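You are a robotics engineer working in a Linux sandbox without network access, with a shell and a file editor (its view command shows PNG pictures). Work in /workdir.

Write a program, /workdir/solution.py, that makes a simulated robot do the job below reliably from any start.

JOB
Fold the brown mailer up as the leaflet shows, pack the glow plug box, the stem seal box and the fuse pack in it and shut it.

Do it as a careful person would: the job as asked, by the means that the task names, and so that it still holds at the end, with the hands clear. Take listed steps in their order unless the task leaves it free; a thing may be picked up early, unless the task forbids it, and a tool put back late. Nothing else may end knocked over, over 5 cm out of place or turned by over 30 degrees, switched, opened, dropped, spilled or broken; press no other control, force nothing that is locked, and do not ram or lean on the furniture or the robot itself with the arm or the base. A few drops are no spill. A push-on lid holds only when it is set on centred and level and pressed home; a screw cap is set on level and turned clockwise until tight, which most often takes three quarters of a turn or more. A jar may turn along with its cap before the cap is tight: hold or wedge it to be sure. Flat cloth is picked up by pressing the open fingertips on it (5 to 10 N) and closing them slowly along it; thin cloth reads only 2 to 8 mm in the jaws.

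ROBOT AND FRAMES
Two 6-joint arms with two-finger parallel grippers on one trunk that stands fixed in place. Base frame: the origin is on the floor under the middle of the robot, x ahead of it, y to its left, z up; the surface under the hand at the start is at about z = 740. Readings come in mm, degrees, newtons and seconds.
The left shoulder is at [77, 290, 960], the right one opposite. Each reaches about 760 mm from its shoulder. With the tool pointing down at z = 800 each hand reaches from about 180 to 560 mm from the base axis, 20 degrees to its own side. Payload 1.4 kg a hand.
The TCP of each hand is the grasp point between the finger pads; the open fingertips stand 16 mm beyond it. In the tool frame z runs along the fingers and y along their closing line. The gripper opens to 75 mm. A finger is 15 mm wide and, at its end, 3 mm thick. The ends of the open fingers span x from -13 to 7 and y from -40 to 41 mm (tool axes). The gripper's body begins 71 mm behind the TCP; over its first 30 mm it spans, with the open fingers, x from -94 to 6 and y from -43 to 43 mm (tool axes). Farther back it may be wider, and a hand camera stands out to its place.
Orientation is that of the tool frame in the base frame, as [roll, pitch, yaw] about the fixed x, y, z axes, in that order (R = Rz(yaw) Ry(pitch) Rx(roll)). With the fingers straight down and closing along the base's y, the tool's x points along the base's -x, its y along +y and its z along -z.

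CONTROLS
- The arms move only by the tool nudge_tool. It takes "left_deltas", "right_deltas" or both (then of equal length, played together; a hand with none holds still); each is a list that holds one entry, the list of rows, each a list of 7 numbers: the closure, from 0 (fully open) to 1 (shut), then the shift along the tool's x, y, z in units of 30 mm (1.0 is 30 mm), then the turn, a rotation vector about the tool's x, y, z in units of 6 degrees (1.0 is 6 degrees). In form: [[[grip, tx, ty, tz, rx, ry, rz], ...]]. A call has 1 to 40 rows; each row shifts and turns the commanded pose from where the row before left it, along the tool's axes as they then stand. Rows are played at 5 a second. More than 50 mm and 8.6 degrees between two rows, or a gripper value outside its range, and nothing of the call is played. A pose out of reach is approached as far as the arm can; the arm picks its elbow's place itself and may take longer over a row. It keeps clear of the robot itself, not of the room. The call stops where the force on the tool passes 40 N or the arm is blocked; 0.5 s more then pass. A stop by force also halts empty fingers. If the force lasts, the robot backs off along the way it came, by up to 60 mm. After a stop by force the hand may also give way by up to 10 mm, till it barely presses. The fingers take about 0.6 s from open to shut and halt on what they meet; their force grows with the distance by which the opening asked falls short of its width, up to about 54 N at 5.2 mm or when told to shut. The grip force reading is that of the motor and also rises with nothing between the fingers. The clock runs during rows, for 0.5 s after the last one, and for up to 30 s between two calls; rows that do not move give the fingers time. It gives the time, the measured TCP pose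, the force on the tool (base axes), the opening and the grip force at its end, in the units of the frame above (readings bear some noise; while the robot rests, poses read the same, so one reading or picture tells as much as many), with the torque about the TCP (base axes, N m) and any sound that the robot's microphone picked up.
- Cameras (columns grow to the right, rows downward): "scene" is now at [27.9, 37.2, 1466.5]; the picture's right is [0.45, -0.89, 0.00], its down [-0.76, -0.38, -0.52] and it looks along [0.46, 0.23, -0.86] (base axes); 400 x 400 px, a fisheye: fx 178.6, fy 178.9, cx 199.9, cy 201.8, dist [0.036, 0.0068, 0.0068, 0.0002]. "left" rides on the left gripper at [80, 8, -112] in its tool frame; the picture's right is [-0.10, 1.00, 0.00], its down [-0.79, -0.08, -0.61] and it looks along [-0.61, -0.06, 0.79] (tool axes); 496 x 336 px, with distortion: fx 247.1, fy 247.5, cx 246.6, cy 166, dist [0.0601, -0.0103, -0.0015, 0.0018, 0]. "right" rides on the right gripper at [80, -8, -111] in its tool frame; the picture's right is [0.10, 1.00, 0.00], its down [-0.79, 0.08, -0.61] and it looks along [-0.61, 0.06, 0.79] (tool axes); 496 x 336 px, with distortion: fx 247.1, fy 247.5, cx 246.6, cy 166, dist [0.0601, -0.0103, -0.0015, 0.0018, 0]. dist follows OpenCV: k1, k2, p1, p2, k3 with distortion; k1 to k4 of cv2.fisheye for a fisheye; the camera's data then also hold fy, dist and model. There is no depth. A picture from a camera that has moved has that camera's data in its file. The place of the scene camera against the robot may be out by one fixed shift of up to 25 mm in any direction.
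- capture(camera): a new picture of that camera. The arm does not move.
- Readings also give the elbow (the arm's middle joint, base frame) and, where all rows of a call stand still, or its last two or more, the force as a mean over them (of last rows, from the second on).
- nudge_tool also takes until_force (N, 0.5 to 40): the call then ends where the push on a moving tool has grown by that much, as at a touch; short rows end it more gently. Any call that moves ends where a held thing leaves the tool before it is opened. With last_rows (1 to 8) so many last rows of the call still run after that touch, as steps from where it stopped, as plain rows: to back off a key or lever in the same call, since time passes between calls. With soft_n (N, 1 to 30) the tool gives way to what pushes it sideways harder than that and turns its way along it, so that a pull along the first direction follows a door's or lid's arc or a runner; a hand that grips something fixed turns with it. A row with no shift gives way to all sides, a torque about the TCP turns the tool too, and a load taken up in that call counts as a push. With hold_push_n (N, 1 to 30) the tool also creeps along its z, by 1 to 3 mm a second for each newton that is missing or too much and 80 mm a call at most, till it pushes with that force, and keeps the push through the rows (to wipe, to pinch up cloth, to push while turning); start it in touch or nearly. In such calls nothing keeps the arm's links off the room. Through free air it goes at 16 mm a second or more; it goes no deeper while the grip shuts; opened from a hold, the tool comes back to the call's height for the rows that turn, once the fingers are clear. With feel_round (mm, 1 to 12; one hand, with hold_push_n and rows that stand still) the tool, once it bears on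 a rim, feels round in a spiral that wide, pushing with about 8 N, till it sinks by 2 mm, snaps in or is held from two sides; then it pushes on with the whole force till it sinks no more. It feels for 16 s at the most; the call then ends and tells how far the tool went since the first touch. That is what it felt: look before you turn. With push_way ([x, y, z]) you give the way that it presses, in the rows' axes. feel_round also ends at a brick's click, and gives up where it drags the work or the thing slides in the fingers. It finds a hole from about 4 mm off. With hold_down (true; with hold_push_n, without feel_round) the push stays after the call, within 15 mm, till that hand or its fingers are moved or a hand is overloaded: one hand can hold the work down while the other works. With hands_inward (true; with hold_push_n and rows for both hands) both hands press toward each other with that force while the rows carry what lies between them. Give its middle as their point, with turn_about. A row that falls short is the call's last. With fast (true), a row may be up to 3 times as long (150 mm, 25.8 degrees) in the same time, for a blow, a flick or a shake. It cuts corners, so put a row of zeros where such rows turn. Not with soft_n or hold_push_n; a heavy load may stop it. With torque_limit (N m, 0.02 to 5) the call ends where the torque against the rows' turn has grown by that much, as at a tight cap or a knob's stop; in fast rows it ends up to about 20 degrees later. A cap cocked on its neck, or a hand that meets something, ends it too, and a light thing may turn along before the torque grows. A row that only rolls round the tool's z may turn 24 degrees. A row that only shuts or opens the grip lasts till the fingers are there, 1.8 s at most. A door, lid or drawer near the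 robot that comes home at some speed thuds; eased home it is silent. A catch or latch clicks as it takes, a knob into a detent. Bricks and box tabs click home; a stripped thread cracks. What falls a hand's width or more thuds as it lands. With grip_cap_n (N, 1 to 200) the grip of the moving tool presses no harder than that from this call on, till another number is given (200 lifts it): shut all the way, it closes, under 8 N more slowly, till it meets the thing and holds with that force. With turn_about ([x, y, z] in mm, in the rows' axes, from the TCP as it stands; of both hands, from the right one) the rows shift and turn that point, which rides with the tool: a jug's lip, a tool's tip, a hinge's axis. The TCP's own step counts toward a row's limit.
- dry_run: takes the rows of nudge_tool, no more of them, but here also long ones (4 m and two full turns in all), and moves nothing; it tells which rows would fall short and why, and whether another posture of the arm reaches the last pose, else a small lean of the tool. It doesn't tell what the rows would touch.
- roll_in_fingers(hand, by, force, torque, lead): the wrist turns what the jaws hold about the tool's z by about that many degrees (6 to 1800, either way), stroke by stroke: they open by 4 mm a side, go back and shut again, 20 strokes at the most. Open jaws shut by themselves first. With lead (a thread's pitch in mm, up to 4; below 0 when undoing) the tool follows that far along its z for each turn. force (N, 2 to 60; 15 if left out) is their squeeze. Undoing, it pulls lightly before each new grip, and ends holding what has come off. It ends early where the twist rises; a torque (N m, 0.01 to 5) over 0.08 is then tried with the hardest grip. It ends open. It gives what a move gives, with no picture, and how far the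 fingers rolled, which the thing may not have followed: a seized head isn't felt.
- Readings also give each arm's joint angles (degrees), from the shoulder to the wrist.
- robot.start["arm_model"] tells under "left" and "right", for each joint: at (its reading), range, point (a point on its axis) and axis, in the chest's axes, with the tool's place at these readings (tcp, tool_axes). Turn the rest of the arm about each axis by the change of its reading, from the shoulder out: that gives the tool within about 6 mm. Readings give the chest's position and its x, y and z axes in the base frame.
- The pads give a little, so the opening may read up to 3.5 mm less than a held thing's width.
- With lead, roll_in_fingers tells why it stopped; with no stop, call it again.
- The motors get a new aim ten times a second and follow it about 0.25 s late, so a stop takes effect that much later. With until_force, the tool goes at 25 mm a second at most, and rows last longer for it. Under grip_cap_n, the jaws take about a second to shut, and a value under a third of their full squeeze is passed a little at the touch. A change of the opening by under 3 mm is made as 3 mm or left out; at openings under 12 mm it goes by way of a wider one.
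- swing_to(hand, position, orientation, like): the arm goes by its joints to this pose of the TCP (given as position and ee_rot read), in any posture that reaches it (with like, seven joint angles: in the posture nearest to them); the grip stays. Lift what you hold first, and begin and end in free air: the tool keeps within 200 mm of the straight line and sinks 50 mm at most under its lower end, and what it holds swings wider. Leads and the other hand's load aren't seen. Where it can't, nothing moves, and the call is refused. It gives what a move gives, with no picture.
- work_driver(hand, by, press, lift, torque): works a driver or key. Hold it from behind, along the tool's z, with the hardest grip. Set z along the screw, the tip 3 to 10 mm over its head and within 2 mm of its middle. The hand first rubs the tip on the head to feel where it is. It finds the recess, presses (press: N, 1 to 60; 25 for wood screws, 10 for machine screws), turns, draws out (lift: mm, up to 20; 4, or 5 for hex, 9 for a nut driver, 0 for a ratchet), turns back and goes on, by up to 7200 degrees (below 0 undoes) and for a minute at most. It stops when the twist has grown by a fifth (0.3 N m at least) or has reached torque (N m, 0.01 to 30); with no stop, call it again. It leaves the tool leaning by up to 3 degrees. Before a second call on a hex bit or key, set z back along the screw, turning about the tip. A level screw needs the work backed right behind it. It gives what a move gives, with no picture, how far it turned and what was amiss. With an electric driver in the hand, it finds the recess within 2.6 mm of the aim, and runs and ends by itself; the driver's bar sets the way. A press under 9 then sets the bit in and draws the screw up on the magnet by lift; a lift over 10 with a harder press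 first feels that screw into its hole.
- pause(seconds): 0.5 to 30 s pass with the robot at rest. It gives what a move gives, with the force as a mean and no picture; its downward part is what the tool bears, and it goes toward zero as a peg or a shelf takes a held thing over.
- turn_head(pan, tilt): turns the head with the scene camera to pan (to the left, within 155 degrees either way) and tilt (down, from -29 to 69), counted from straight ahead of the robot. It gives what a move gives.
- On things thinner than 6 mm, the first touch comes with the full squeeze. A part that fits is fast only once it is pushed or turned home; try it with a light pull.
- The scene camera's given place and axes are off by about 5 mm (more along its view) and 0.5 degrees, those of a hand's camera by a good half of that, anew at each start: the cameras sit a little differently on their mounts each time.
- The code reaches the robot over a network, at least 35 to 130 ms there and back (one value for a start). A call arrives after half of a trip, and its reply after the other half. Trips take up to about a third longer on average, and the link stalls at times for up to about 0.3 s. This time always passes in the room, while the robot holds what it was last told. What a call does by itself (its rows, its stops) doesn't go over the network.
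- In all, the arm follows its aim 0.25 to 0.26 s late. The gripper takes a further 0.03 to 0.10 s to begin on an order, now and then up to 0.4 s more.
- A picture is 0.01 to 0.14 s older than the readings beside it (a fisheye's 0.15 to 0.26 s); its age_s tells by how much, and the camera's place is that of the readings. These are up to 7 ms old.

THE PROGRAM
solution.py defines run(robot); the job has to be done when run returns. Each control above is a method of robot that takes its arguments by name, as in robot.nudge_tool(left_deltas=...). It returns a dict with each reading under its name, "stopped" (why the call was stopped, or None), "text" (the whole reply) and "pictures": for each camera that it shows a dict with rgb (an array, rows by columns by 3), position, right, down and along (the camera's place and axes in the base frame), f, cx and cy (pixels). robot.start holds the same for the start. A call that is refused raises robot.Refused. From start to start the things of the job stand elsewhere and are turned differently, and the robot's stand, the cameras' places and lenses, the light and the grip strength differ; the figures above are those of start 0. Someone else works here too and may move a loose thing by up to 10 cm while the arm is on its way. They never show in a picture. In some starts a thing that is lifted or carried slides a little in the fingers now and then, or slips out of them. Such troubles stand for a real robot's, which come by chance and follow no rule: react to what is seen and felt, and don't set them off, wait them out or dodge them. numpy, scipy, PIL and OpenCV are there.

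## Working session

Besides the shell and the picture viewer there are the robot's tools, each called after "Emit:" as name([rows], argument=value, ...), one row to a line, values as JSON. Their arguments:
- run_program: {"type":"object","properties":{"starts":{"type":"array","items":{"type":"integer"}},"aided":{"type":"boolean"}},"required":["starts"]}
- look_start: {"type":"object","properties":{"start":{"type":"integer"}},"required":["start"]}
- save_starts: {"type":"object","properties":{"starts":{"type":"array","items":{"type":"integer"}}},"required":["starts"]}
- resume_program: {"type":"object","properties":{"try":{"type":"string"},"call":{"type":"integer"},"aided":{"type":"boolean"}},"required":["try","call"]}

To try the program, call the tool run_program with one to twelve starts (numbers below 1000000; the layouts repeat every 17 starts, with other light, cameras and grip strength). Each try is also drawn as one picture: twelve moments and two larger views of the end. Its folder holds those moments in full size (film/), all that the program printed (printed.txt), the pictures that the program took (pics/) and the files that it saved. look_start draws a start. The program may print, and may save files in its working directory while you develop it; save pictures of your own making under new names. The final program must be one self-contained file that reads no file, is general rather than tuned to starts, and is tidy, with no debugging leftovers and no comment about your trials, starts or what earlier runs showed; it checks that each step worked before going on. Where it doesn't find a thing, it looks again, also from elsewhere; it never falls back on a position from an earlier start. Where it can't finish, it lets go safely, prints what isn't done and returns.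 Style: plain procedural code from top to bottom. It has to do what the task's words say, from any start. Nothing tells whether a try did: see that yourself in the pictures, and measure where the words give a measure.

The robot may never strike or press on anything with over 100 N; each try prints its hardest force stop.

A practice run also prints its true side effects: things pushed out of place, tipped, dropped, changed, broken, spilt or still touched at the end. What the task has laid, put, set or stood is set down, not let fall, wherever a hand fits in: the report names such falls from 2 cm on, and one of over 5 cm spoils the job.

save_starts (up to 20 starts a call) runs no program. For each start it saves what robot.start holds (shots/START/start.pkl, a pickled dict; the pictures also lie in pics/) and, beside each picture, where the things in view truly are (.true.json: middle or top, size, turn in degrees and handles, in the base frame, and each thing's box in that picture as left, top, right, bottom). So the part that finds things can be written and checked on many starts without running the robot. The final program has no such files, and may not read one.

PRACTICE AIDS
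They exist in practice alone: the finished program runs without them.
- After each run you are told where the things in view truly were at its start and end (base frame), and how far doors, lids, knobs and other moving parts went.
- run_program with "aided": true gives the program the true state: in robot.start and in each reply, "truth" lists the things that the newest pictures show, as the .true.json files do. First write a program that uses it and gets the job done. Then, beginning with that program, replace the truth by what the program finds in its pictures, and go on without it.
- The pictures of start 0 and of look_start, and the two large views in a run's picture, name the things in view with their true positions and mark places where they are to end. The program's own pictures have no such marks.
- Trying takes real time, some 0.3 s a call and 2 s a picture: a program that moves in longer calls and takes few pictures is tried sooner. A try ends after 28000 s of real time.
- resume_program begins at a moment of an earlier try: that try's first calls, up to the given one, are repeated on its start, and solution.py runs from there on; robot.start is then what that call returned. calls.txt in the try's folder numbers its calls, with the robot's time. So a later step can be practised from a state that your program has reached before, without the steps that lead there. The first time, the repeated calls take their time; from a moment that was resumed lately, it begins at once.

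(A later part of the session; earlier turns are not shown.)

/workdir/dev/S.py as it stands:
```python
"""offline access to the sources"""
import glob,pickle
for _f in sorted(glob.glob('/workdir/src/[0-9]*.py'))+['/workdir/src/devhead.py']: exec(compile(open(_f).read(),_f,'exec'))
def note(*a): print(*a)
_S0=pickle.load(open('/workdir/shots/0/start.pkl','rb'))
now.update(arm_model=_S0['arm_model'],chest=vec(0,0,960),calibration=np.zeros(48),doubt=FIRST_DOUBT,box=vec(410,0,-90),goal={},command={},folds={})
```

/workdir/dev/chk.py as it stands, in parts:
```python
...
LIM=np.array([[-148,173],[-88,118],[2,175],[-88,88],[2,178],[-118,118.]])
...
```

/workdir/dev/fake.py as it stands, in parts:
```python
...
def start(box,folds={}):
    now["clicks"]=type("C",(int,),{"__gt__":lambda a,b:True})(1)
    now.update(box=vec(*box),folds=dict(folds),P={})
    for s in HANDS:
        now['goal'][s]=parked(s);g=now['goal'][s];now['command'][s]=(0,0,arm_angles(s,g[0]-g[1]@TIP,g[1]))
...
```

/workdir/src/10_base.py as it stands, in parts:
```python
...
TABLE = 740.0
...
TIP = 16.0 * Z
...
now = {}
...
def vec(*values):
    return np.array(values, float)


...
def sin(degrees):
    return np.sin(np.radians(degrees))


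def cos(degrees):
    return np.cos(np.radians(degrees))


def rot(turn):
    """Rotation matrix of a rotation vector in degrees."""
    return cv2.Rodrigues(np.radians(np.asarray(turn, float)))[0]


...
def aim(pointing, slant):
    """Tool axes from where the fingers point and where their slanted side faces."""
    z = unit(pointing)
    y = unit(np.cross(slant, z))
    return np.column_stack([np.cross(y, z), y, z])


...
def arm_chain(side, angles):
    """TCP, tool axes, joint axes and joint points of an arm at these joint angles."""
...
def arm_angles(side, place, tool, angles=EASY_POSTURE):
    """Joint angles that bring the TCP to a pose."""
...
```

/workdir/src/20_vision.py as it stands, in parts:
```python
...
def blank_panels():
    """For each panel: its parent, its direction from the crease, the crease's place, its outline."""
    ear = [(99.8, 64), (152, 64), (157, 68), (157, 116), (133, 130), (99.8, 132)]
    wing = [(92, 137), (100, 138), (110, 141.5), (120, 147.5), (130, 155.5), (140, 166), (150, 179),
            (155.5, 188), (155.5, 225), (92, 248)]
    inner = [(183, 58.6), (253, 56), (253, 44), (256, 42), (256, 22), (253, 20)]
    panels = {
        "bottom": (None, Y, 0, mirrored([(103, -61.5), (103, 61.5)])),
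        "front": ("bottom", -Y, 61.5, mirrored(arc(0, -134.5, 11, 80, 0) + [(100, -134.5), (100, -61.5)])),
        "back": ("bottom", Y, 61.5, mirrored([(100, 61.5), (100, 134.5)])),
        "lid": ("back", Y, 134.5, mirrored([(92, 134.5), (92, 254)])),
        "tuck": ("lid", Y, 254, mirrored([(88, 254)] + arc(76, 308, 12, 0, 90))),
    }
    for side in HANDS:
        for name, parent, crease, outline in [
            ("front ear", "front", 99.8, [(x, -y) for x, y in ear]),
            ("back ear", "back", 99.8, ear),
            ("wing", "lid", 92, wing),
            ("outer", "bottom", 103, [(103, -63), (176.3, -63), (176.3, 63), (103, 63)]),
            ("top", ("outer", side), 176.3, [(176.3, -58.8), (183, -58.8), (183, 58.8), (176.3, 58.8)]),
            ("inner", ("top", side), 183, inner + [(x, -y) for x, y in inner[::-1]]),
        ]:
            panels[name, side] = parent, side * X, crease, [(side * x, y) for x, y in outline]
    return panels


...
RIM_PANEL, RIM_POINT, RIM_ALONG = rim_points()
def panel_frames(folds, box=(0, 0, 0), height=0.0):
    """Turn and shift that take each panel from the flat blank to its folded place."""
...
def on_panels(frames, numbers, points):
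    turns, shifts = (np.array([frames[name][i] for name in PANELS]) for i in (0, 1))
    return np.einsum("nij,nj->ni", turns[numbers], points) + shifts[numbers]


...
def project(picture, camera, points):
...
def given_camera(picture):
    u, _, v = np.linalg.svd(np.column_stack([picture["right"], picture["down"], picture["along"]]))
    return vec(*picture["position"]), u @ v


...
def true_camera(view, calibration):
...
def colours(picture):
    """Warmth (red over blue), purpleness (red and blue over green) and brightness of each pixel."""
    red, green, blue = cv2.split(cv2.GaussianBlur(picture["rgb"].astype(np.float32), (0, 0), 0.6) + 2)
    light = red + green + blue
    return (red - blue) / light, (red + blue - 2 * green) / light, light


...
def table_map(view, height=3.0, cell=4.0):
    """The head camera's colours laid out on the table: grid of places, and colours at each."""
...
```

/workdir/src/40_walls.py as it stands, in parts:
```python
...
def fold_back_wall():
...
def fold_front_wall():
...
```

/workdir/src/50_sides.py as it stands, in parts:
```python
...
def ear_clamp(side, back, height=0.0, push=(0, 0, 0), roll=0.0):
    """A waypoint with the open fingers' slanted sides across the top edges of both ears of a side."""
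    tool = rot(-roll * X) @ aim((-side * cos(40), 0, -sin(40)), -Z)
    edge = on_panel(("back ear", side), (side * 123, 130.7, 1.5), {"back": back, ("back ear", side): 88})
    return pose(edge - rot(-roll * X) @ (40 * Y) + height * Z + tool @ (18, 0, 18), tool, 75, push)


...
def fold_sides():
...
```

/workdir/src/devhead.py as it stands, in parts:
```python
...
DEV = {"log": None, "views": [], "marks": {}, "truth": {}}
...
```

```bash
cd /workdir; mkdir -p bak && cp -r src bak/src_053; ls runs/053_start0/ runs/053_start0/film | tr '\n' ' '
```

```text
runs/053_start0/: calls.txt film film.png log.txt marks.pkl pics printed.txt solution.py view000.pkl view001.pkl  runs/053_start0/film: 00_420s.png 01_444s.png 02_468s.png 03_468s.png 04_494s.png 05_520s.png 06_536s.png 07_566s.png 08_596s.png 09_596s.png 10_619s.png 11_620s.png 
```

View /workdir/runs/053_start0/film.png

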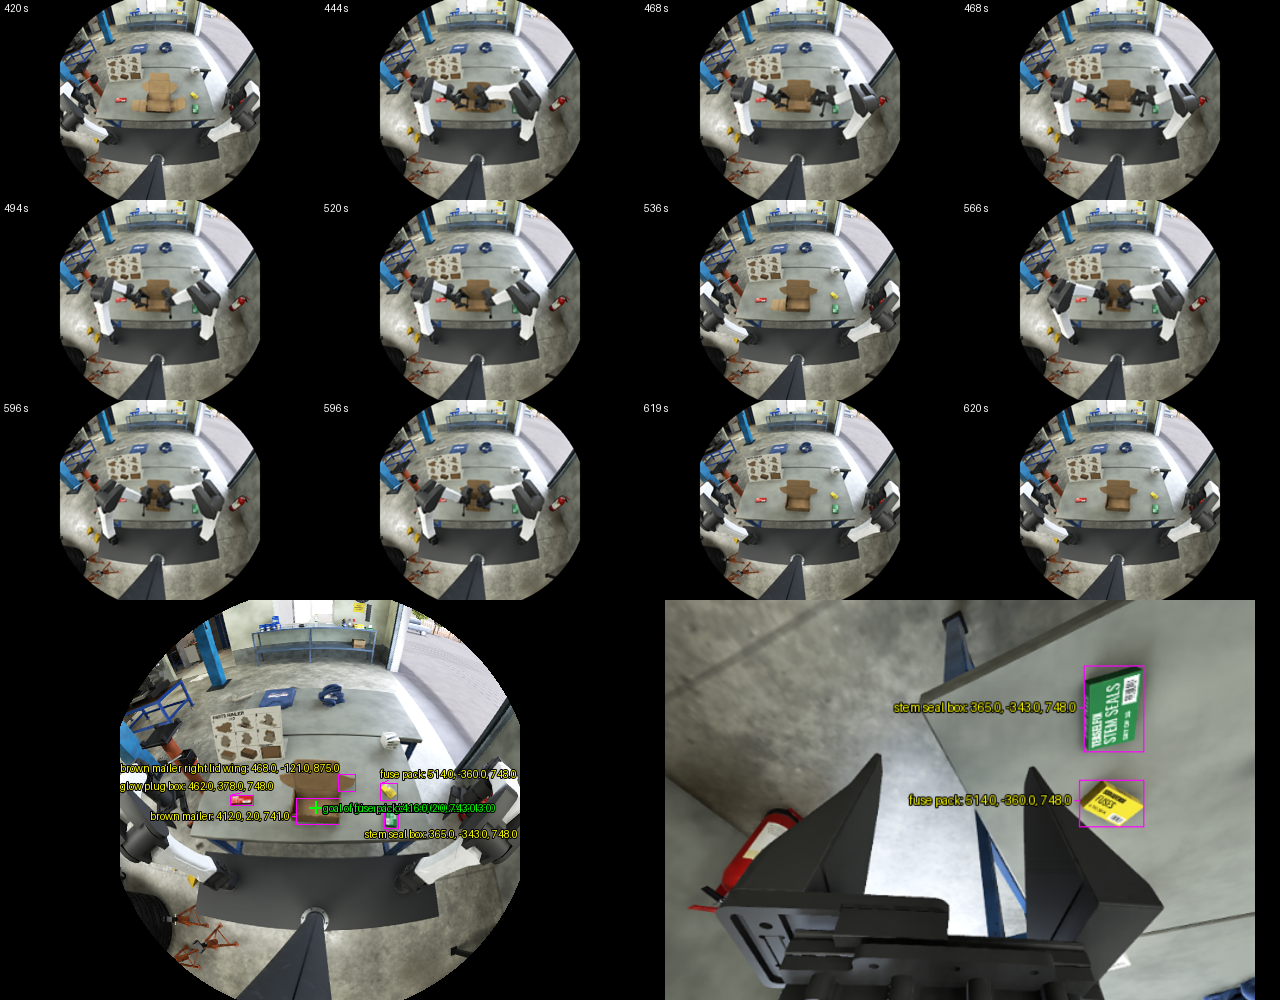

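```bash
cd /workdir/dev && cat chk.py | head -50; python3 - <<'E'
import json,glob
for s in range(17):
    T={}
    for f in glob.glob(f'/workdir/shots/{s}/**/*.true.json',recursive=True):
        d=json.load(open(f)); d=d if isinstance(d,list) else d.get('things',d)
        for t in d: T[t['name']]=t
    if s==0: print(T['glow plug box'])
    print(s,*[(n[:4],*[round(v) for v in T[n]['centre'][:2]],round(T[n]['yaw']),T[n]['size'] if s in(0,5,9) else '') for n in('brown mailer','glow plug box','stem seal box','fuse pack') if n in T])
E
```

```text
from S import *
now['box']=WORKPLACE.copy()
LIM=np.array([[-148,173],[-88,118],[2,175],[-88,88],[2,178],[-118,118.]])
def cloud(o,side=1):
    P=[];lab=[]
    for z in np.r_[16:-60:-4,-60]:
        xs=np.interp(-z,[-16,0,20,45,60],[-7,-16,-35,-62,-94]);t=np.interp(-z,[-16,0,30,60],[2.5,5,12,24])
        for s in(-1,1):
            for x in np.linspace(xs,6,max(3,int((6-xs)/6))):
                for y in (0,t): P.append((x,s*(o/2+y),z));lab.append((0 if z>-15 else 1)+(0 if s<0 else 10))
    for x in np.linspace(-94,6,11):
        for y in np.linspace(-43,43,9):
            for z in(-60,-75,-90): P.append((x,y,z));lab.append(2)
    for z in np.linspace(-90,-260,14):
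        for a in range(0,360,30): P.append((-43.6+33*cos(a),33*sin(a),z));lab.append(3)
    for d in np.ndindex(3,3,3): P.append(vec(88,-8*side,-118)+rot(-38*Y)@((vec(*d)-1)*[21,21,12]));lab.append(4)
    for x in range(0,80,10): P.append((x,-8*side,-128));lab.append(4)
    return np.array(P)-TIP,np.array(lab)
SD={}
for n,(_,_,_,ol) in PANELS.items():
    m=np.zeros((1000,1000),np.uint8);cv2.fillPoly(m,[np.int32(np.round(np.array(ol)+500))],1);SD[n]=cv2.distanceTransform(1-m,cv2.DIST_L2,5)
LABEL={0:'tip-',10:'tip+',1:'fin-',11:'fin+',2:'body',3:'wrist',4:'cam'}
def check(side,tip,tool,o,folds=None,skip=()):
    p,T,_,_=pose(tip,tool,o);q=arm_angles(side,p-T@TIP,T);c=arm_chain(side,q)
    mg=np.minimum(q-LIM[:,0],LIM[:,1]-q);m=mg.min() if np.linalg.norm(c[0]-p+T@TIP)<2 else -99
    P,lab=cloud(o,side);P=P@tool.T+tip;far=(lab%10>0)
    out=dict(m=round(m),j=int(mg.argmin()),z=round(P[far,2].min()),zt=round(P[~far,2].min()),x=round((P@box_frame()[1].T)[:,0].min()+now['box'][0]),P=P)
    if folds is not None:
        hits=[]
        for n,(R,t) in panel_frames(folds).items():
            Q=(P-t)@R;d=np.hypot(sample(SD[n],Q[:,:2]+500),np.maximum(np.abs(Q[:,2]-1.5)-1.5,0))
            if n in skip: d=np.where(far,d,99)
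            i=d.argmin();hits.append((round(float(d[i])),n if isinstance(n,str) else n[0]+'-+'[n[1]>0],LABEL[lab[i]]))
        out['hits']=sorted(hits)[:2]
    return out
def show(tag,*a,**k):
    o=check(*a,**k);print(tag,{k:v for k,v in o.items() if k!='P'});return o
def gap(a,b): return round(cKDTree(a['P']).query(b['P'])[0].min())
def grip_(side,wall,th,phi,skew,slant,radius=30,y=112):
    way=1 if wall=='back' else -1
    axes,shift=panel_frames({wall:th,(wall+' ear',side):phi})[wall+' ear',side]
    tool=aim(axes@(-side*cos(skew),-way*sin(skew),0),axes@Y*way*slant)
    return axes@(side*(99.8+radius),way*y,1.5)+shift,tool
{'name': 'glow plug box', 'centre': [462.0, 378.0, 748.0], 'size': [115.0, 42.0, 17.0], 'yaw': -87.0, 'tilt': 0, 'foot_top_z': [740.0, 757.0], 'box': [388, 109, 492, 154]}
0 ('brow', 425, 25, -102, [206.0, 123.0, 3.0]) ('glow', 462, 378, -87, [115.0, 42.0, 17.0]) ('stem', 365, -343, 170, [85.0, 54.0, 17.0]) ('fuse', 514, -360, 35, [76.0, 46.0, 17.0])
1 ('brow', 351, 146, -94, '') ('glow', 550, 467, 105, '') ('stem', 529, -115, 175, '') ('fuse', 372, -223, -124, '')
2 ('brow', 395, 63, -83, '') ('glow', 376, 465, 153, '') ('stem', 296, -296, -100, '') ('fuse', 577, -160, 160, '')
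3 ('brow', 396, 10, 49, '') ('glow', 449, 433, -152, '') ('stem', 400, -398, -130, '') ('fuse', 609, -204, -109, '')
4 ('brow', 512, -132, 34, '') ('glow', 556, 367, -16, '') ('stem', 446, -417, 22, '') ('fuse', 646, -327, -59, '')
5 ('brow', 423, -171, -32, [206.0, 123.0, 3.0]) ('glow', 373, 376, 1, [115.0, 42.0, 17.0]) ('stem', 334, -398, 159, [85.0, 54.0, 17.0]) ('fuse', 448, -514, 59, [76.0, 46.0, 17.0])
6 ('brow', 364, -122, -83, '') ('glow', 528, 219, 97, '') ('stem', 613, -378, 62, '') ('fuse', 425, -463, 177, '')
7 ('brow', 347, 171, -99, '') ('glow', 288, 499, -134, '') ('stem', 424, -156, 95, '') ('fuse', 237, -204, -105, '')
8 ('brow', 378, 36, -103, '') ('glow', 445, 345, -122, '') ('stem', 462, -306, 48, '') ('fuse', 590, -376, -101, '')
9 ('brow', 471, -20, 29, [206.0, 123.0, 3.0]) ('glow', 562, 383, 3, [115.0, 42.0, 17.0]) ('stem', 360, -342, -126, [85.0, 54.0, 17.0]) ('fuse', 682, -259, 10, [76.0, 46.0, 17.0])
10 ('brow', 370, -74, 48, '') ('stem', 257, -389, 24, '') ('fuse', 392, -339, -46, '')
11 ('brow', 442, -40, -110, '') ('glow', 430, 303, 161, '') ('stem', 295, -435, 1, '') ('fuse', 420, -378, 25, '')
12 ('brow', 419, 242, -123, '') ('glow', 305, 460, -52, '') ('stem', 427, -347, 145, '') ('fuse', 437, -41, 5, '')
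13 ('brow', 358, -139, -117, '') ('glow', 262, 333, 137, '') ('stem', 291, -458, -82, '') ('fuse', 513, -485, -118, '')
14 ('brow', 352, 90, -130, '') ('glow', 408, 364, -72, '') ('stem', 298, -200, 104, '') ('fuse', 433, -377, 91, '')
15 ('brow', 337, 103, -85, '') ('glow', 438, 470, -118, '') ('stem', 356, -239, -144, '') ('fuse', 495, -126, -36, '')
16 ('brow', 353, 68, -115, '') ('glow', 404, 443, -127, '') ('stem', 391, -429, -172, '') ('fuse', 419, -292, 106, '')
```

```bash
cd /workdir/dev && ls ../shots/1 ../shots/1/pics; cat S.py | head -20; python3 - <<'E'
import json,glob,cv2,numpy as np
tiles=[]
for n in('glow plug box','stem seal box','fuse pack'):
  for cam in ('scene','hand'):
    row=[]
    for s in range(17):
        for f in sorted(glob.glob(f'/workdir/shots/{s}/**/*.true.json',recursive=True)):
            if ('scene' in f)!=(cam=='scene'): continue
            d=json.load(open(f)); d=d if isinstance(d,list) else d.get('things',d)
            for t in d:
                if t['name']==n and len(row)<10:
                    im=cv2.imread(f.replace('.true.json','.png'));l,tp,r,b=t['box'];c=((l+r)/2,(tp+b)/2);w=int(max(r-l,b-tp)*1.2)
                    row.append(cv2.resize(cv2.getRectSubPix(im,(w,w),c),(100,100),interpolation=cv2.INTER_NEAREST if cam=='scene' else cv2.INTER_AREA))
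    row+=[np.zeros((100,100,3),np.uint8)]*(10-len(row));tiles.append(np.hstack(row))
cv2.imwrite('/workdir/tmp/m.png',np.vstack(tiles))
E
```

```text
../shots/1:
pics
start.pkl

../shots/1/pics:
000_left.json
000_left.png
000_left.true.json
000_right.json
000_right.png
000_right.true.json
000_scene.json
000_scene.png
000_scene.true.json
"""offline access to the sources"""
import glob,pickle
for _f in sorted(glob.glob('/workdir/src/[0-9]*.py'))+['/workdir/src/devhead.py']: exec(compile(open(_f).read(),_f,'exec'))
def note(*a): print(*a)
_S0=pickle.load(open('/workdir/shots/0/start.pkl','rb'))
now.update(arm_model=_S0['arm_model'],chest=vec(0,0,960),calibration=np.zeros(48),doubt=FIRST_DOUBT,box=vec(410,0,-90),goal={},command={},folds={})Traceback (most recent call last):
  File "<stdin>", line 12, in <module>
KeyError: 'box'
```

View /workdir/tmp/m.png

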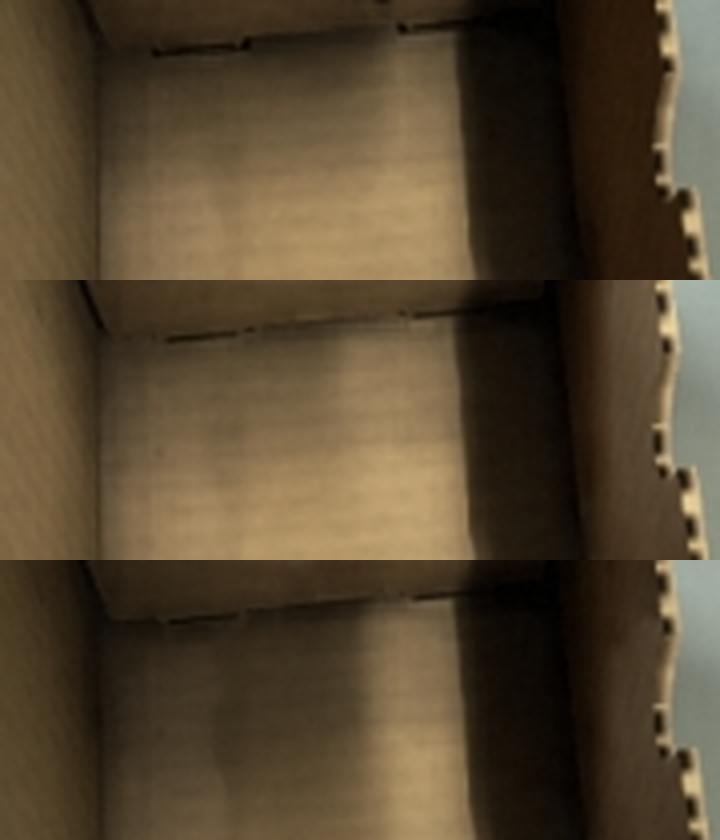

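```bash
cd /workdir/dev && python3 - <<'E'
import json,glob,cv2,numpy as np
tiles=[]
for n in('glow plug box','stem seal box','fuse pack'):
  for cam in ('scene','hand'):
    row=[]
    for s in range(17):
        for f in sorted(glob.glob(f'/workdir/shots/{s}/**/*.true.json',recursive=True)):
            if ('scene' in f)!=(cam=='scene'): continue
            d=json.load(open(f)); d=d if isinstance(d,list) else d.get('things',d)
            for t in d:
                if t['name']==n and len(row)<10 and 'box' in t:
                    im=cv2.imread(f.replace('.true.json','.png'));l,tp,r,b=t['box'];c=((l+r)/2,(tp+b)/2);w=int(max(r-l,b-tp)*1.2)
                    row.append(cv2.resize(cv2.getRectSubPix(im,(w,w),c),(90,90),interpolation=cv2.INTER_NEAREST if cam=='scene' else cv2.INTER_AREA))
    row+=[np.zeros((90,90,3),np.uint8)]*(10-len(row));tiles.append(np.hstack(row))
cv2.imwrite('/workdir/tmp/m.png',np.vstack(tiles))
E
```

```text
(no output)
```

View /workdir/tmp/m.png

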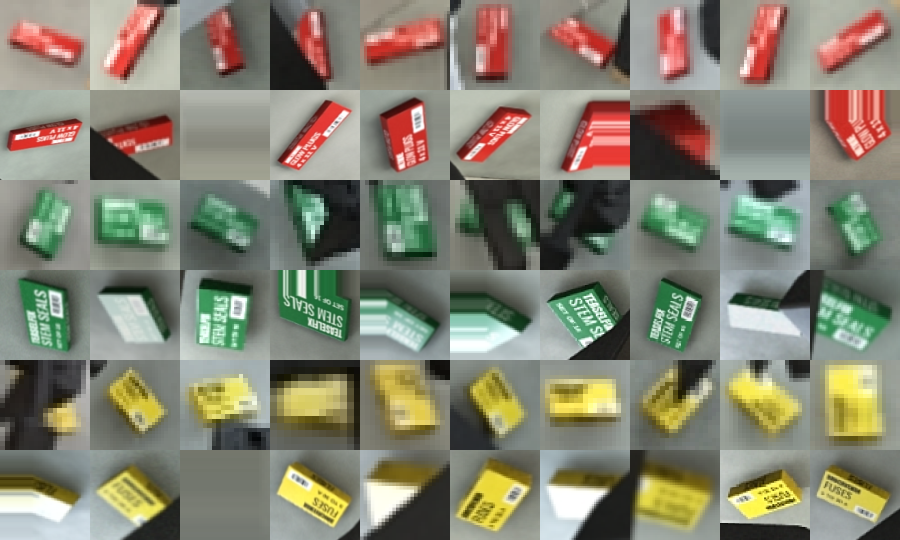

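```bash
cd /workdir && cat > src/25_cartons.py <<'E'


# ---------------------------------------------------------------- finding the cartons

THICK = 17.0
# Length, width, and the direction of the colour in the plane of warmth and purpleness.
CARTONS = {"stem seal box": (85, 54, -104), "fuse pack": (76, 46, -35), "glow plug box": (115, 42, 45)}


def carton_corners(name, place, level=0.0):
    """The eight corners of a carton that lies flat at x, y and a turn, so high over the table."""
    length, width, _ = CARTONS[name]
    corners = np.array([(x * length / 2, y * width / 2, z) for z in (0, THICK) for x, y in
                        [(-1, -1), (1, -1), (1, 1), (-1, 1)]])
    return corners @ rot(place[2] * Z).T + (place[0], place[1], TABLE + level)


def carton_colour(picture, name):
    """How much each pixel has a carton's colour, from 0 to 1; which pixels are grey; their brightness."""
    warm, purple, light = colours(picture)
    grey = (np.hypot(warm, purple) < 0.12) & (light > 120)
    warm, purple = warm - np.median(warm[grey]), purple - np.median(purple[grey])
    along = warm * cos(CARTONS[name][2]) + purple * sin(CARTONS[name][2])
    return np.clip(along / 0.12 - 0.8, 0, 1) * (along > 0.9 * np.hypot(warm, purple)) * (light > 40), grey, light


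def fit_carton(view, name, guess, turns, level=0.0):
    """The place near a guess where a carton's outline covers most of its colour and least of the table.

    Returns the place, the share of the outline that this explains, and the share of the colour that it covers.
    """
    picture, camera = view["picture"], true_camera(view, now["calibration"])
    own, grey, light = carton_colour(picture, name)
    corners = project(picture, camera, carton_corners(name, guess, level))
    size = np.ptp(corners, axis=0).max()
    left, top = np.int32(np.maximum(corners.mean(0) - size, 0))
    right, bottom = np.int32(np.maximum(corners.mean(0) + size, 0))
    window = np.s_[top:bottom + 1, left:right + 1]
    if own[window].sum() < 10 or not grey[window].any():
        return guess, 0.0, 0.0
    shade = light[window] / np.median(light[window][grey[window]])
    evidence = own[window] - (1 - own[window]) * np.interp(shade, (0.3, 0.5, 1.15, 1.4), (0, 1, 1, 0))
    zoom = 160 / size
    evidence, own = (cv2.resize(np.float32(image), None, fx=zoom, fy=zoom) for image in (evidence, own[window]))

    def covered(place):
        pixels = (project(picture, camera, carton_corners(name, place, level)) - (left, top) + 0.5) * zoom - 0.5
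        outline = cv2.convexHull(np.int32(np.clip(pixels, -999, 999) * 16))
        return cv2.fillConvexPoly(np.zeros(own.shape, np.uint8), outline, 1, shift=4)

    def gain(place):
        return cv2.sumElems(evidence * covered(place))[0]

    best = max((guess + vec(0, 0, turn) for turn in turns), key=gain)
    for step in (8, 8, 4, 4, 2, 2, 1, 1, 0.5):
        best = max((best + step * (vec(*way) - 1) for way in np.ndindex(3, 3, 3)), key=gain)
    inside = covered(best)
    return best, gain(best) / max(1, inside.sum()), np.sum(own * inside) / own.sum()


def find_carton(view, name, level=0.0):
    """A carton's place from the patches of its colour within reach on the table; None if none fits."""
    places, _ = table_map(view, level + 12)
    pixels = project(view["picture"], true_camera(view, now["calibration"]), places).astype(np.float32)
    own = cv2.remap(np.float32(carton_colour(view["picture"], name)[0]), pixels[..., 0], pixels[..., 1], cv2.INTER_LINEAR)
    patches = cv2.morphologyEx(np.uint8(own > 0.5), cv2.MORPH_CLOSE, np.ones((5, 5)))
    count, labels = cv2.connectedComponents(patches)
    best = (0.3, None)
    for label in range(1, count):
        spots = places[labels == label]
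        if 0.35 < len(spots) * 16 / np.prod(CARTONS[name][:2]) < 2.5 and spots[:, 0].mean() > 160:
            place, explained, covered = fit_carton(view, name, spots.mean(0) * (1, 1, 0), range(0, 180, 12), level)
            note("  cand", name, place, round(explained, 2), round(covered, 2)) if DEV.get("cand") else 0  #dev
            if explained * covered > best[0]:
                best = explained * covered, place
    return best[1]
E
cd dev && cat > tcart.py <<'E'
from S import *
import json,time,sys
rng=eval(sys.argv[1]) if len(sys.argv)>1 else range(17)
for s in rng:
    st=pickle.load(open(f'/workdir/shots/{s}/start.pkl','rb'));out=f'{s:2}'
    for cam,pic in st['pictures'].items():
        view=dict(side=0,picture=pic,camera=given_camera(pic))
        d=json.load(open(f'/workdir/shots/{s}/pics/000_{cam}.true.json'));d=d if isinstance(d,list) else d.get('things',d);T={t['name']:t for t in d}
        for n in CARTONS:
            p=find_carton(view,n);t=T.get(n)
            if p is None: out+=f' {cam[0]}{n[0]}:MISS' if t and 'box' in t and cam=='scene' else ''
            elif t is None: out+=f' {cam[0]}{n[0]}:?{p.round()}'
            else: out+=f" {cam[0]}{n[0]}:{p[0]-t['centre'][0]:.0f},{p[1]-t['centre'][1]:.0f},{(p[2]-t['yaw']+90)%180-90:.0f}"
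    print(out)
E
time python3 tcart.py
```

```text
 0 ss:3,15,2 sf:MISS sg:-2,11,2 rs:9,3,4 rf:7,13,4 lg:-17,-4,3
 1 sf:-10,27,0 rs:17,46,2 rf:6,44,-0 lg:26,-2,1
 2 ss:12,2,2 sg:18,0,3 rs:-12,19,-6 rf:-6,-1,-4 lg:8,-10,2
 3 ss:1,26,2 sg:-3,25,4 rf:-11,-17,0 lg:-15,-16,0
 4 ss:MISS sf:-16,16,8 rs:15,7,2 rf:29,14,2 lg:-19,-24,0
 5 ss:-0,-23,3 sf:1,-22,6 sg:-7,-30,2 rs:2,2,2 rf:4,7,2 lg:-26,-55,2
 6 ss:MISS sf:15,8,1 sg:17,0,2 rf:-20,2,0
 7 ss:MISS sf:5,-11,0 sg:9,-12,4 rf:-9,11,-3 lg:-9,-1,-2
 8 ss:-21,15,0 sf:-21,16,4 sg:-19,7,5 rf:7,-10,3 lg:-59,11,8
 9 ss:9,21,-0 sg:14,24,6 rs:1,-8,-4 rf:13,-23,-4 rg:33,-21,-2 lg:9,-32,-4
10 ss:-24,-11,2 sf:-26,-10,1 rs:8,3,0 rf:9,5,1
11 ss:3,23,-0 sf:1,22,-2 sg:11,15,2 rs:9,-1,0 rf:9,1,1 lg:6,-5,2
12 ss:MISS sf:7,17,4 sg:7,11,2 rs:-0,1,2 rf:-4,5,2 lf:-21,13,0 lg:-2,14,-3
13 ss:-19,21,8 sf:MISS sg:-10,23,2 rs:-7,-7,0 rf:-8,-3,1
14 ss:-7,21,4 sf:MISS sg:-11,18,3 rs:2,8,0 rg:18,26,-0 ls:4,-13,2 lf:15,-13,6 lg:-12,-8,2
15 ss:12,-13,1 sf:11,-11,4 sg:14,-6,4 rs:14,1,2 rf:14,6,2 lg:1,-4,-3
16 ss:MISS sf:17,-20,6 sg:11,-17,4 rs:8,-9,-2 rf:15,-11,-1 lg:26,-13,-4
real	0m8.797s
user	0m6.681s
sys	0m1.493s
```

```bash
cd /workdir/dev && cat > keepout.py <<'E'
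import fake,S,io,contextlib,json,glob
from fake import *
S.push_of=lambda s:vec(0,0,-30)
PTS=[];BL=[]
_st=fake._state
def st(side,g,q):
    r=_st(side,g,q);P=r[3];PTS.append(P[P[:,2]<TABLE+27][:,:2])
    B=on_panels(panel_frames(now['folds'],now['box'],TABLE),RIM_PANEL,RIM_POINT);BL.append(B[B[:,2]<TABLE+22][::3,:2]);return r
fake._state=st
start((355,0,-103))
def sl(t): now['box']=t.copy()
S.slide_blank=sl
with contextlib.redirect_stdout(io.StringIO()):
    fold_back_wall();now['folds'].update({'back':68,('back ear',1):0,('back ear',-1):0});fold_front_wall();now['folds'].update({'front':75,('front ear',1):0});now['box']=vec(400,0,-91);fold_sides()
im=np.full((850,1400,3),255,np.uint8)
def px(p): p=np.atleast_2d(p);return np.int32(np.c_[700-p[:,1],850-p[:,0]])
for P,c in((np.vstack(BL),(150,200,230)),(np.vstack(PTS),(90,90,90))):
    for p in np.unique(px(P)//3*3,axis=0): cv2.circle(im,tuple(map(int,p)),2,c,-1)
for s in range(17):
    T={}
    for f in glob.glob(f'/workdir/shots/{s}/pics/*.true.json'):
        d=json.load(open(f)); d=d if isinstance(d,list) else d.get('things',d)
        for t in d: T[t['name']]=t
    for n,c in zip(CARTONS,[(0,150,0),(0,180,220),(0,0,220)]):
        if n in T:
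            C=carton_corners(n,(*T[n]['centre'][:2],T[n]['yaw']))[:4];cv2.polylines(im,[px(C)],True,c,2);cv2.putText(im,str(s),tuple(map(int,px(C.mean(0))[0]-[8,-5])),0,.6,c,2)
for x in range(200,801,100): cv2.line(im,(0,850-x),(1400,850-x),(200,200,200),1);cv2.putText(im,str(x),(2,850-x),0,.7,(0,0,0),2)
for y in range(-600,601,100): cv2.line(im,(700-y,0),(700-y,850),(200,200,200),1);cv2.putText(im,str(y),(680-y,720),0,.7,(0,0,0),2)
cv2.imwrite('/workdir/tmp/m.png',cv2.resize(im[:730],None,fx=.7,fy=.7,interpolation=cv2.INTER_AREA))
E
time python3 keepout.py
```

```text
real	0m11.364s
user	0m10.510s
sys	0m0.338s
```

View /workdir/tmp/m.png

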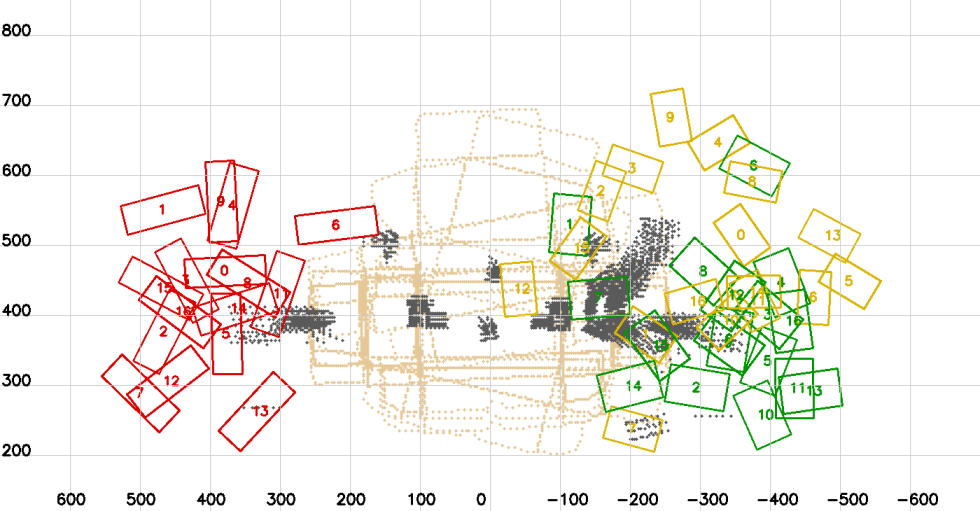

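```bash
cd /workdir/dev && cat > maps.py <<'E'
from S import *
tiles=[]
for s in range(17):
    st=pickle.load(open(f'/workdir/shots/{s}/start.pkl','rb'));pic=st['pictures']['scene']
    xs=np.arange(1000,50,-5.);ys=np.arange(850,-850,-5.)
    P=np.stack(np.meshgrid(xs,ys,[740.],indexing='ij'),-1)[:,:,0]
    u=project(pic,given_camera(pic),P).astype(np.float32)
    im=cv2.remap(np.ascontiguousarray(pic['rgb'][...,::-1]),u[...,0],u[...,1],cv2.INTER_CUBIC)
    for x in(200,400,600,800):
        for y in range(-800,801,200): cv2.circle(im,(int((850-y)/5),int((1000-x)/5)),1,(255,0,255),-1)
    cv2.putText(im,str(s),(3,18),0,.7,(0,255,255),2);tiles.append(im)
tiles+=[tiles[0]*0]*3
cv2.imwrite('/workdir/tmp/m.png',np.vstack([np.hstack(tiles[i:i+4]) for i in range(0,20,4)]))
E
python3 maps.py
```

```text
(no output)
```

View /workdir/tmp/m.png

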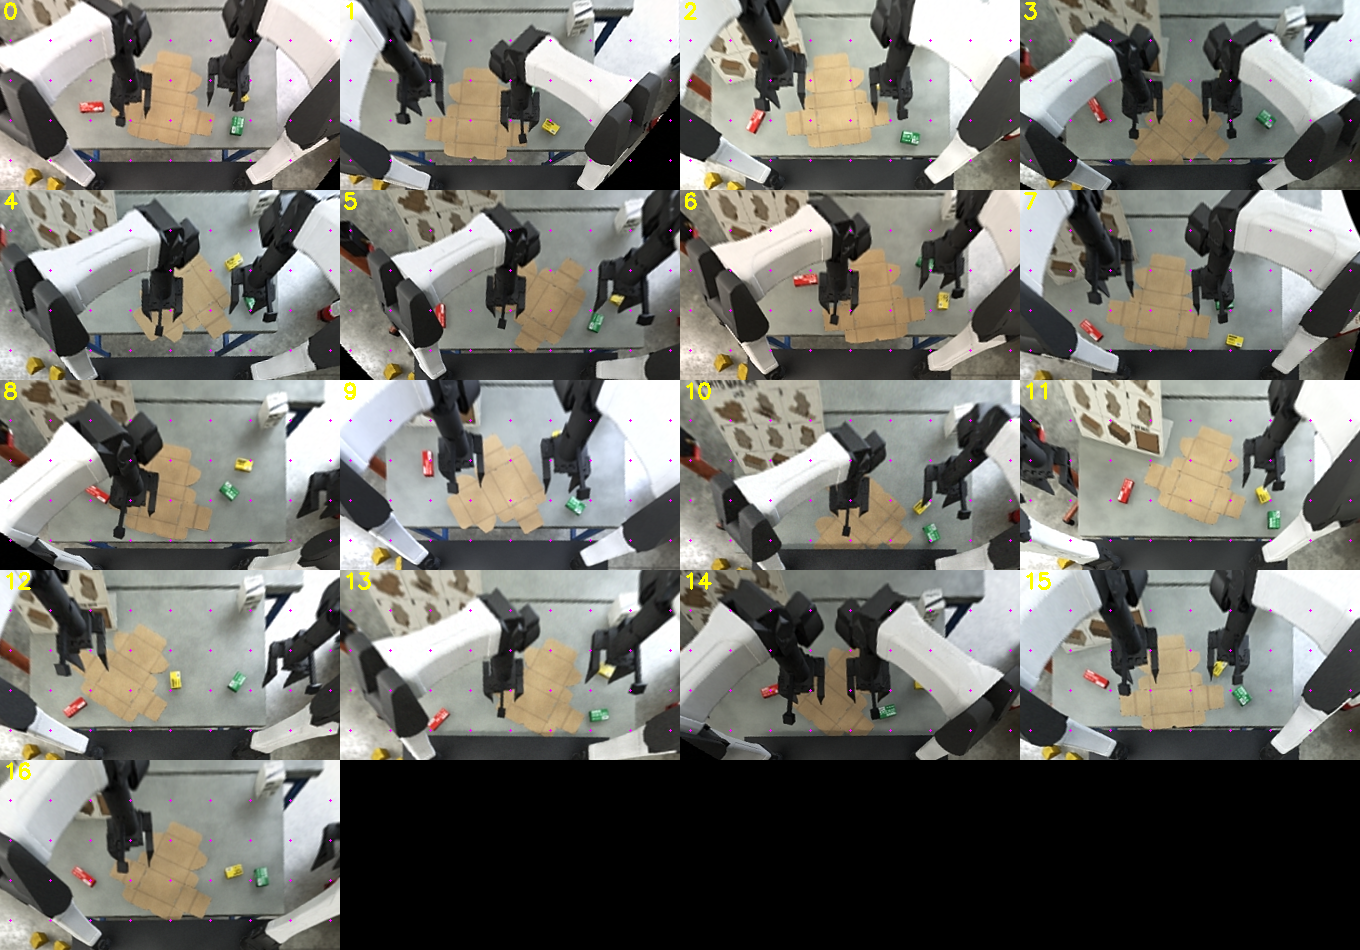

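```bash
cd /workdir
cd dev && cat > items.py <<'E'
import json,glob
def layout(s):
    T={}
    for f in glob.glob(f'/workdir/shots/{s}/pics/*.true.json'):
        d=json.load(open(f)); d=d if isinstance(d,list) else d.get('things',d)
        for t in d:
            if 'yaw' in t: T[t['name']]=(*t['centre'][:2],t['yaw'])
    return T
E
python3 - <<'E'
from chk import *
from items import layout
print(now['arm_model']['left']['range'])
def marg(side,p,h,tilt,lean):
    T=rot(h*Z)@rot(lean*X)@rot(-tilt*Y)@aim(-Z,X);m=99
    for up in(5,100):
        tip=vec(p[0],p[1],TABLE+up);q=arm_angles(side,tip-T@TIP,T);c=arm_chain(side,q)
        m=min(m,np.minimum(q-LIM[:,0],LIM[:,1]-q).min() if np.linalg.norm(c[0]-tip+T@TIP)<2 else -99)
    return round(m)
for s in range(17):
    L=layout(s);o=f'{s:2}'
    for n in CARTONS:
        if n not in L: continue
        p=L[n];side=-1 if p[1]>0 else 1
        r=[(marg(side,p,p[2]+f,t,l),f,t,l) for l in(0,15,-15,25,-25) for t in(30,15,0,45) for f in(0,180)]
        g=next((x for x in r if x[0]>=15),None);o+=f' {n[0]}{g}'
    print(o)
for side,p in[(1,(500,-385)),(1,(610,-300)),(1,(600,-385)),(1,(370,-430)),(-1,(450,430)),(-1,(400,450))]:
    print(p,[(h,[marg(side,p,h,t,0) for t in(0,15,30,45)]) for h in(0,-30*side,30*side,90*side)])
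E
```

```text
[[-148.0, 173.0], [-88.0, 118.0], [0.0, 0.0], [2.0, 175.0], [-88.0, 88.0], [2.0, 178.0], [-118.0, 118.0]]Traceback (most recent call last):
  File "<stdin>", line 11, in <module>
  File "/workdir/dev/items.py", line 7, in layout
    if 'yaw' in t: T[t['name']]=(*t['centre'][:2],t['yaw'])
                                  ~^^^^^^^^^^
KeyError: 'centre'
```

```bash
cd /workdir/dev && sed -i "s/if 'yaw' in t:/if 'yaw' in t and 'centre' in t:/" items.py && python3 - <<'E'
from chk import *
from items import layout
def marg(side,p,h,tilt,lean):
    T=rot(h*Z)@rot(lean*X)@rot(-tilt*Y)@aim(-Z,X);m=99
    for up in(5,100):
        tip=vec(p[0],p[1],TABLE+up);q=arm_angles(side,tip-T@TIP,T);c=arm_chain(side,q)
        m=min(m,np.minimum(q-LIM[:,0],LIM[:,1]-q).min() if np.linalg.norm(c[0]-tip+T@TIP)<2 else -99)
    return round(m)
for s in range(17):
    L=layout(s);o=f'{s:2}'
    for n in CARTONS:
        if n not in L: continue
        p=L[n];side=-1 if p[1]>0 else 1
        r=[(marg(side,p,p[2]+f,t,l),f,t,l) for l in(0,15,-15,25,-25) for t in(30,15,0,45) for f in(0,180)]
        g=next((x for x in r if x[0]>=15),None);o+=f' {n[0]}{g}'
    print(o)
for side,p in[(1,(500,-385)),(1,(610,-300)),(1,(600,-385)),(1,(370,-430)),(-1,(450,430)),(-1,(400,450))]:
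    print(p,[(h,[marg(side,p,h,t,0) for t in(0,15,30,45)]) for h in(0,-30*side,30*side,90*side)])
E
```

```text
 0 s(27, 180, 30, 0) f(55, 0, 30, 0) g(29, 180, 30, 0)
 1 s(57, 180, 30, 0) f(37, 180, 30, 0) g(16, 180, 30, 15)
 2 s(26, 180, 30, 0) f(48, 180, 30, 0) g(50, 180, 30, 0)
 3 s(46, 180, 30, 0) f(16, 180, 30, 0) g(53, 180, 30, 0)
 4 s(57, 0, 30, 0) f(36, 0, 45, 0) g(59, 0, 30, 0)
 5 s(23, 180, 30, 0) f(22, 0, 30, 0) g(31, 0, 30, 0)
 6 s(16, 0, 45, 0) f(52, 180, 30, 0) g(30, 180, 30, 0)
 7 s(38, 0, 30, 0) f(20, 180, 15, 0) g(26, 180, 30, 0)
 8 s(57, 0, 30, 0) f(17, 0, 30, 15) g(56, 180, 30, 0)
 9 s(40, 180, 30, 0) f(55, 0, 45, 0) g(61, 0, 30, 0)
10 s(15, 0, 30, 0) f(39, 0, 30, 0)
11 s(22, 0, 30, 0) f(47, 0, 30, 0) g(44, 180, 30, 0)
12 s(45, 180, 30, 0) f(62, 0, 30, 0) g(22, 0, 30, 0)
13 s(29, 0, 30, 0) f(16, 180, 30, 0) g(21, 180, 15, 0)
14 s(24, 0, 30, 0) f(33, 180, 30, 0) g(27, 0, 30, 0)
15 s(28, 180, 30, 0) f(44, 0, 30, 0) g(60, 180, 30, 0)
16 s(42, 180, 30, 0) f(35, 180, 30, 0) g(46, 180, 30, 0)
(500, -385) [(0, [14, 42, 64, 47]), (-30, [15, 42, 65, 49]), (30, [17, 38, 57, 55]), (90, [23, 16, 8, -5])]
(610, -300) [(0, [-99, -99, 54, 69]), (-30, [-99, -99, 47, 63]), (30, [-99, -99, 47, 63]), (90, [-99, -99, -99, -99])]
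(600, -385) [(0, [-99, -99, 54, 69]), (-30, [-99, -99, 52, 68]), (30, [-99, -99, 43, 57]), (90, [-99, -99, -99, -99])]
(370, -430) [(0, [34, 52, 36, 22]), (-30, [34, 51, 34, 19]), (30, [36, 47, 44, 37]), (90, [13, 4, -6, -18])]
(450, 430) [(0, [23, 47, 54, 39]), (30, [23, 47, 53, 38]), (-30, [26, 41, 56, 50]), (-90, [16, 8, 0, -12])]
(400, 450) [(0, [30, 50, 45, 31]), (30, [30, 51, 43, 27]), (-30, [32, 44, 54, 46]), (-90, [11, 3, -7, -18])]
```

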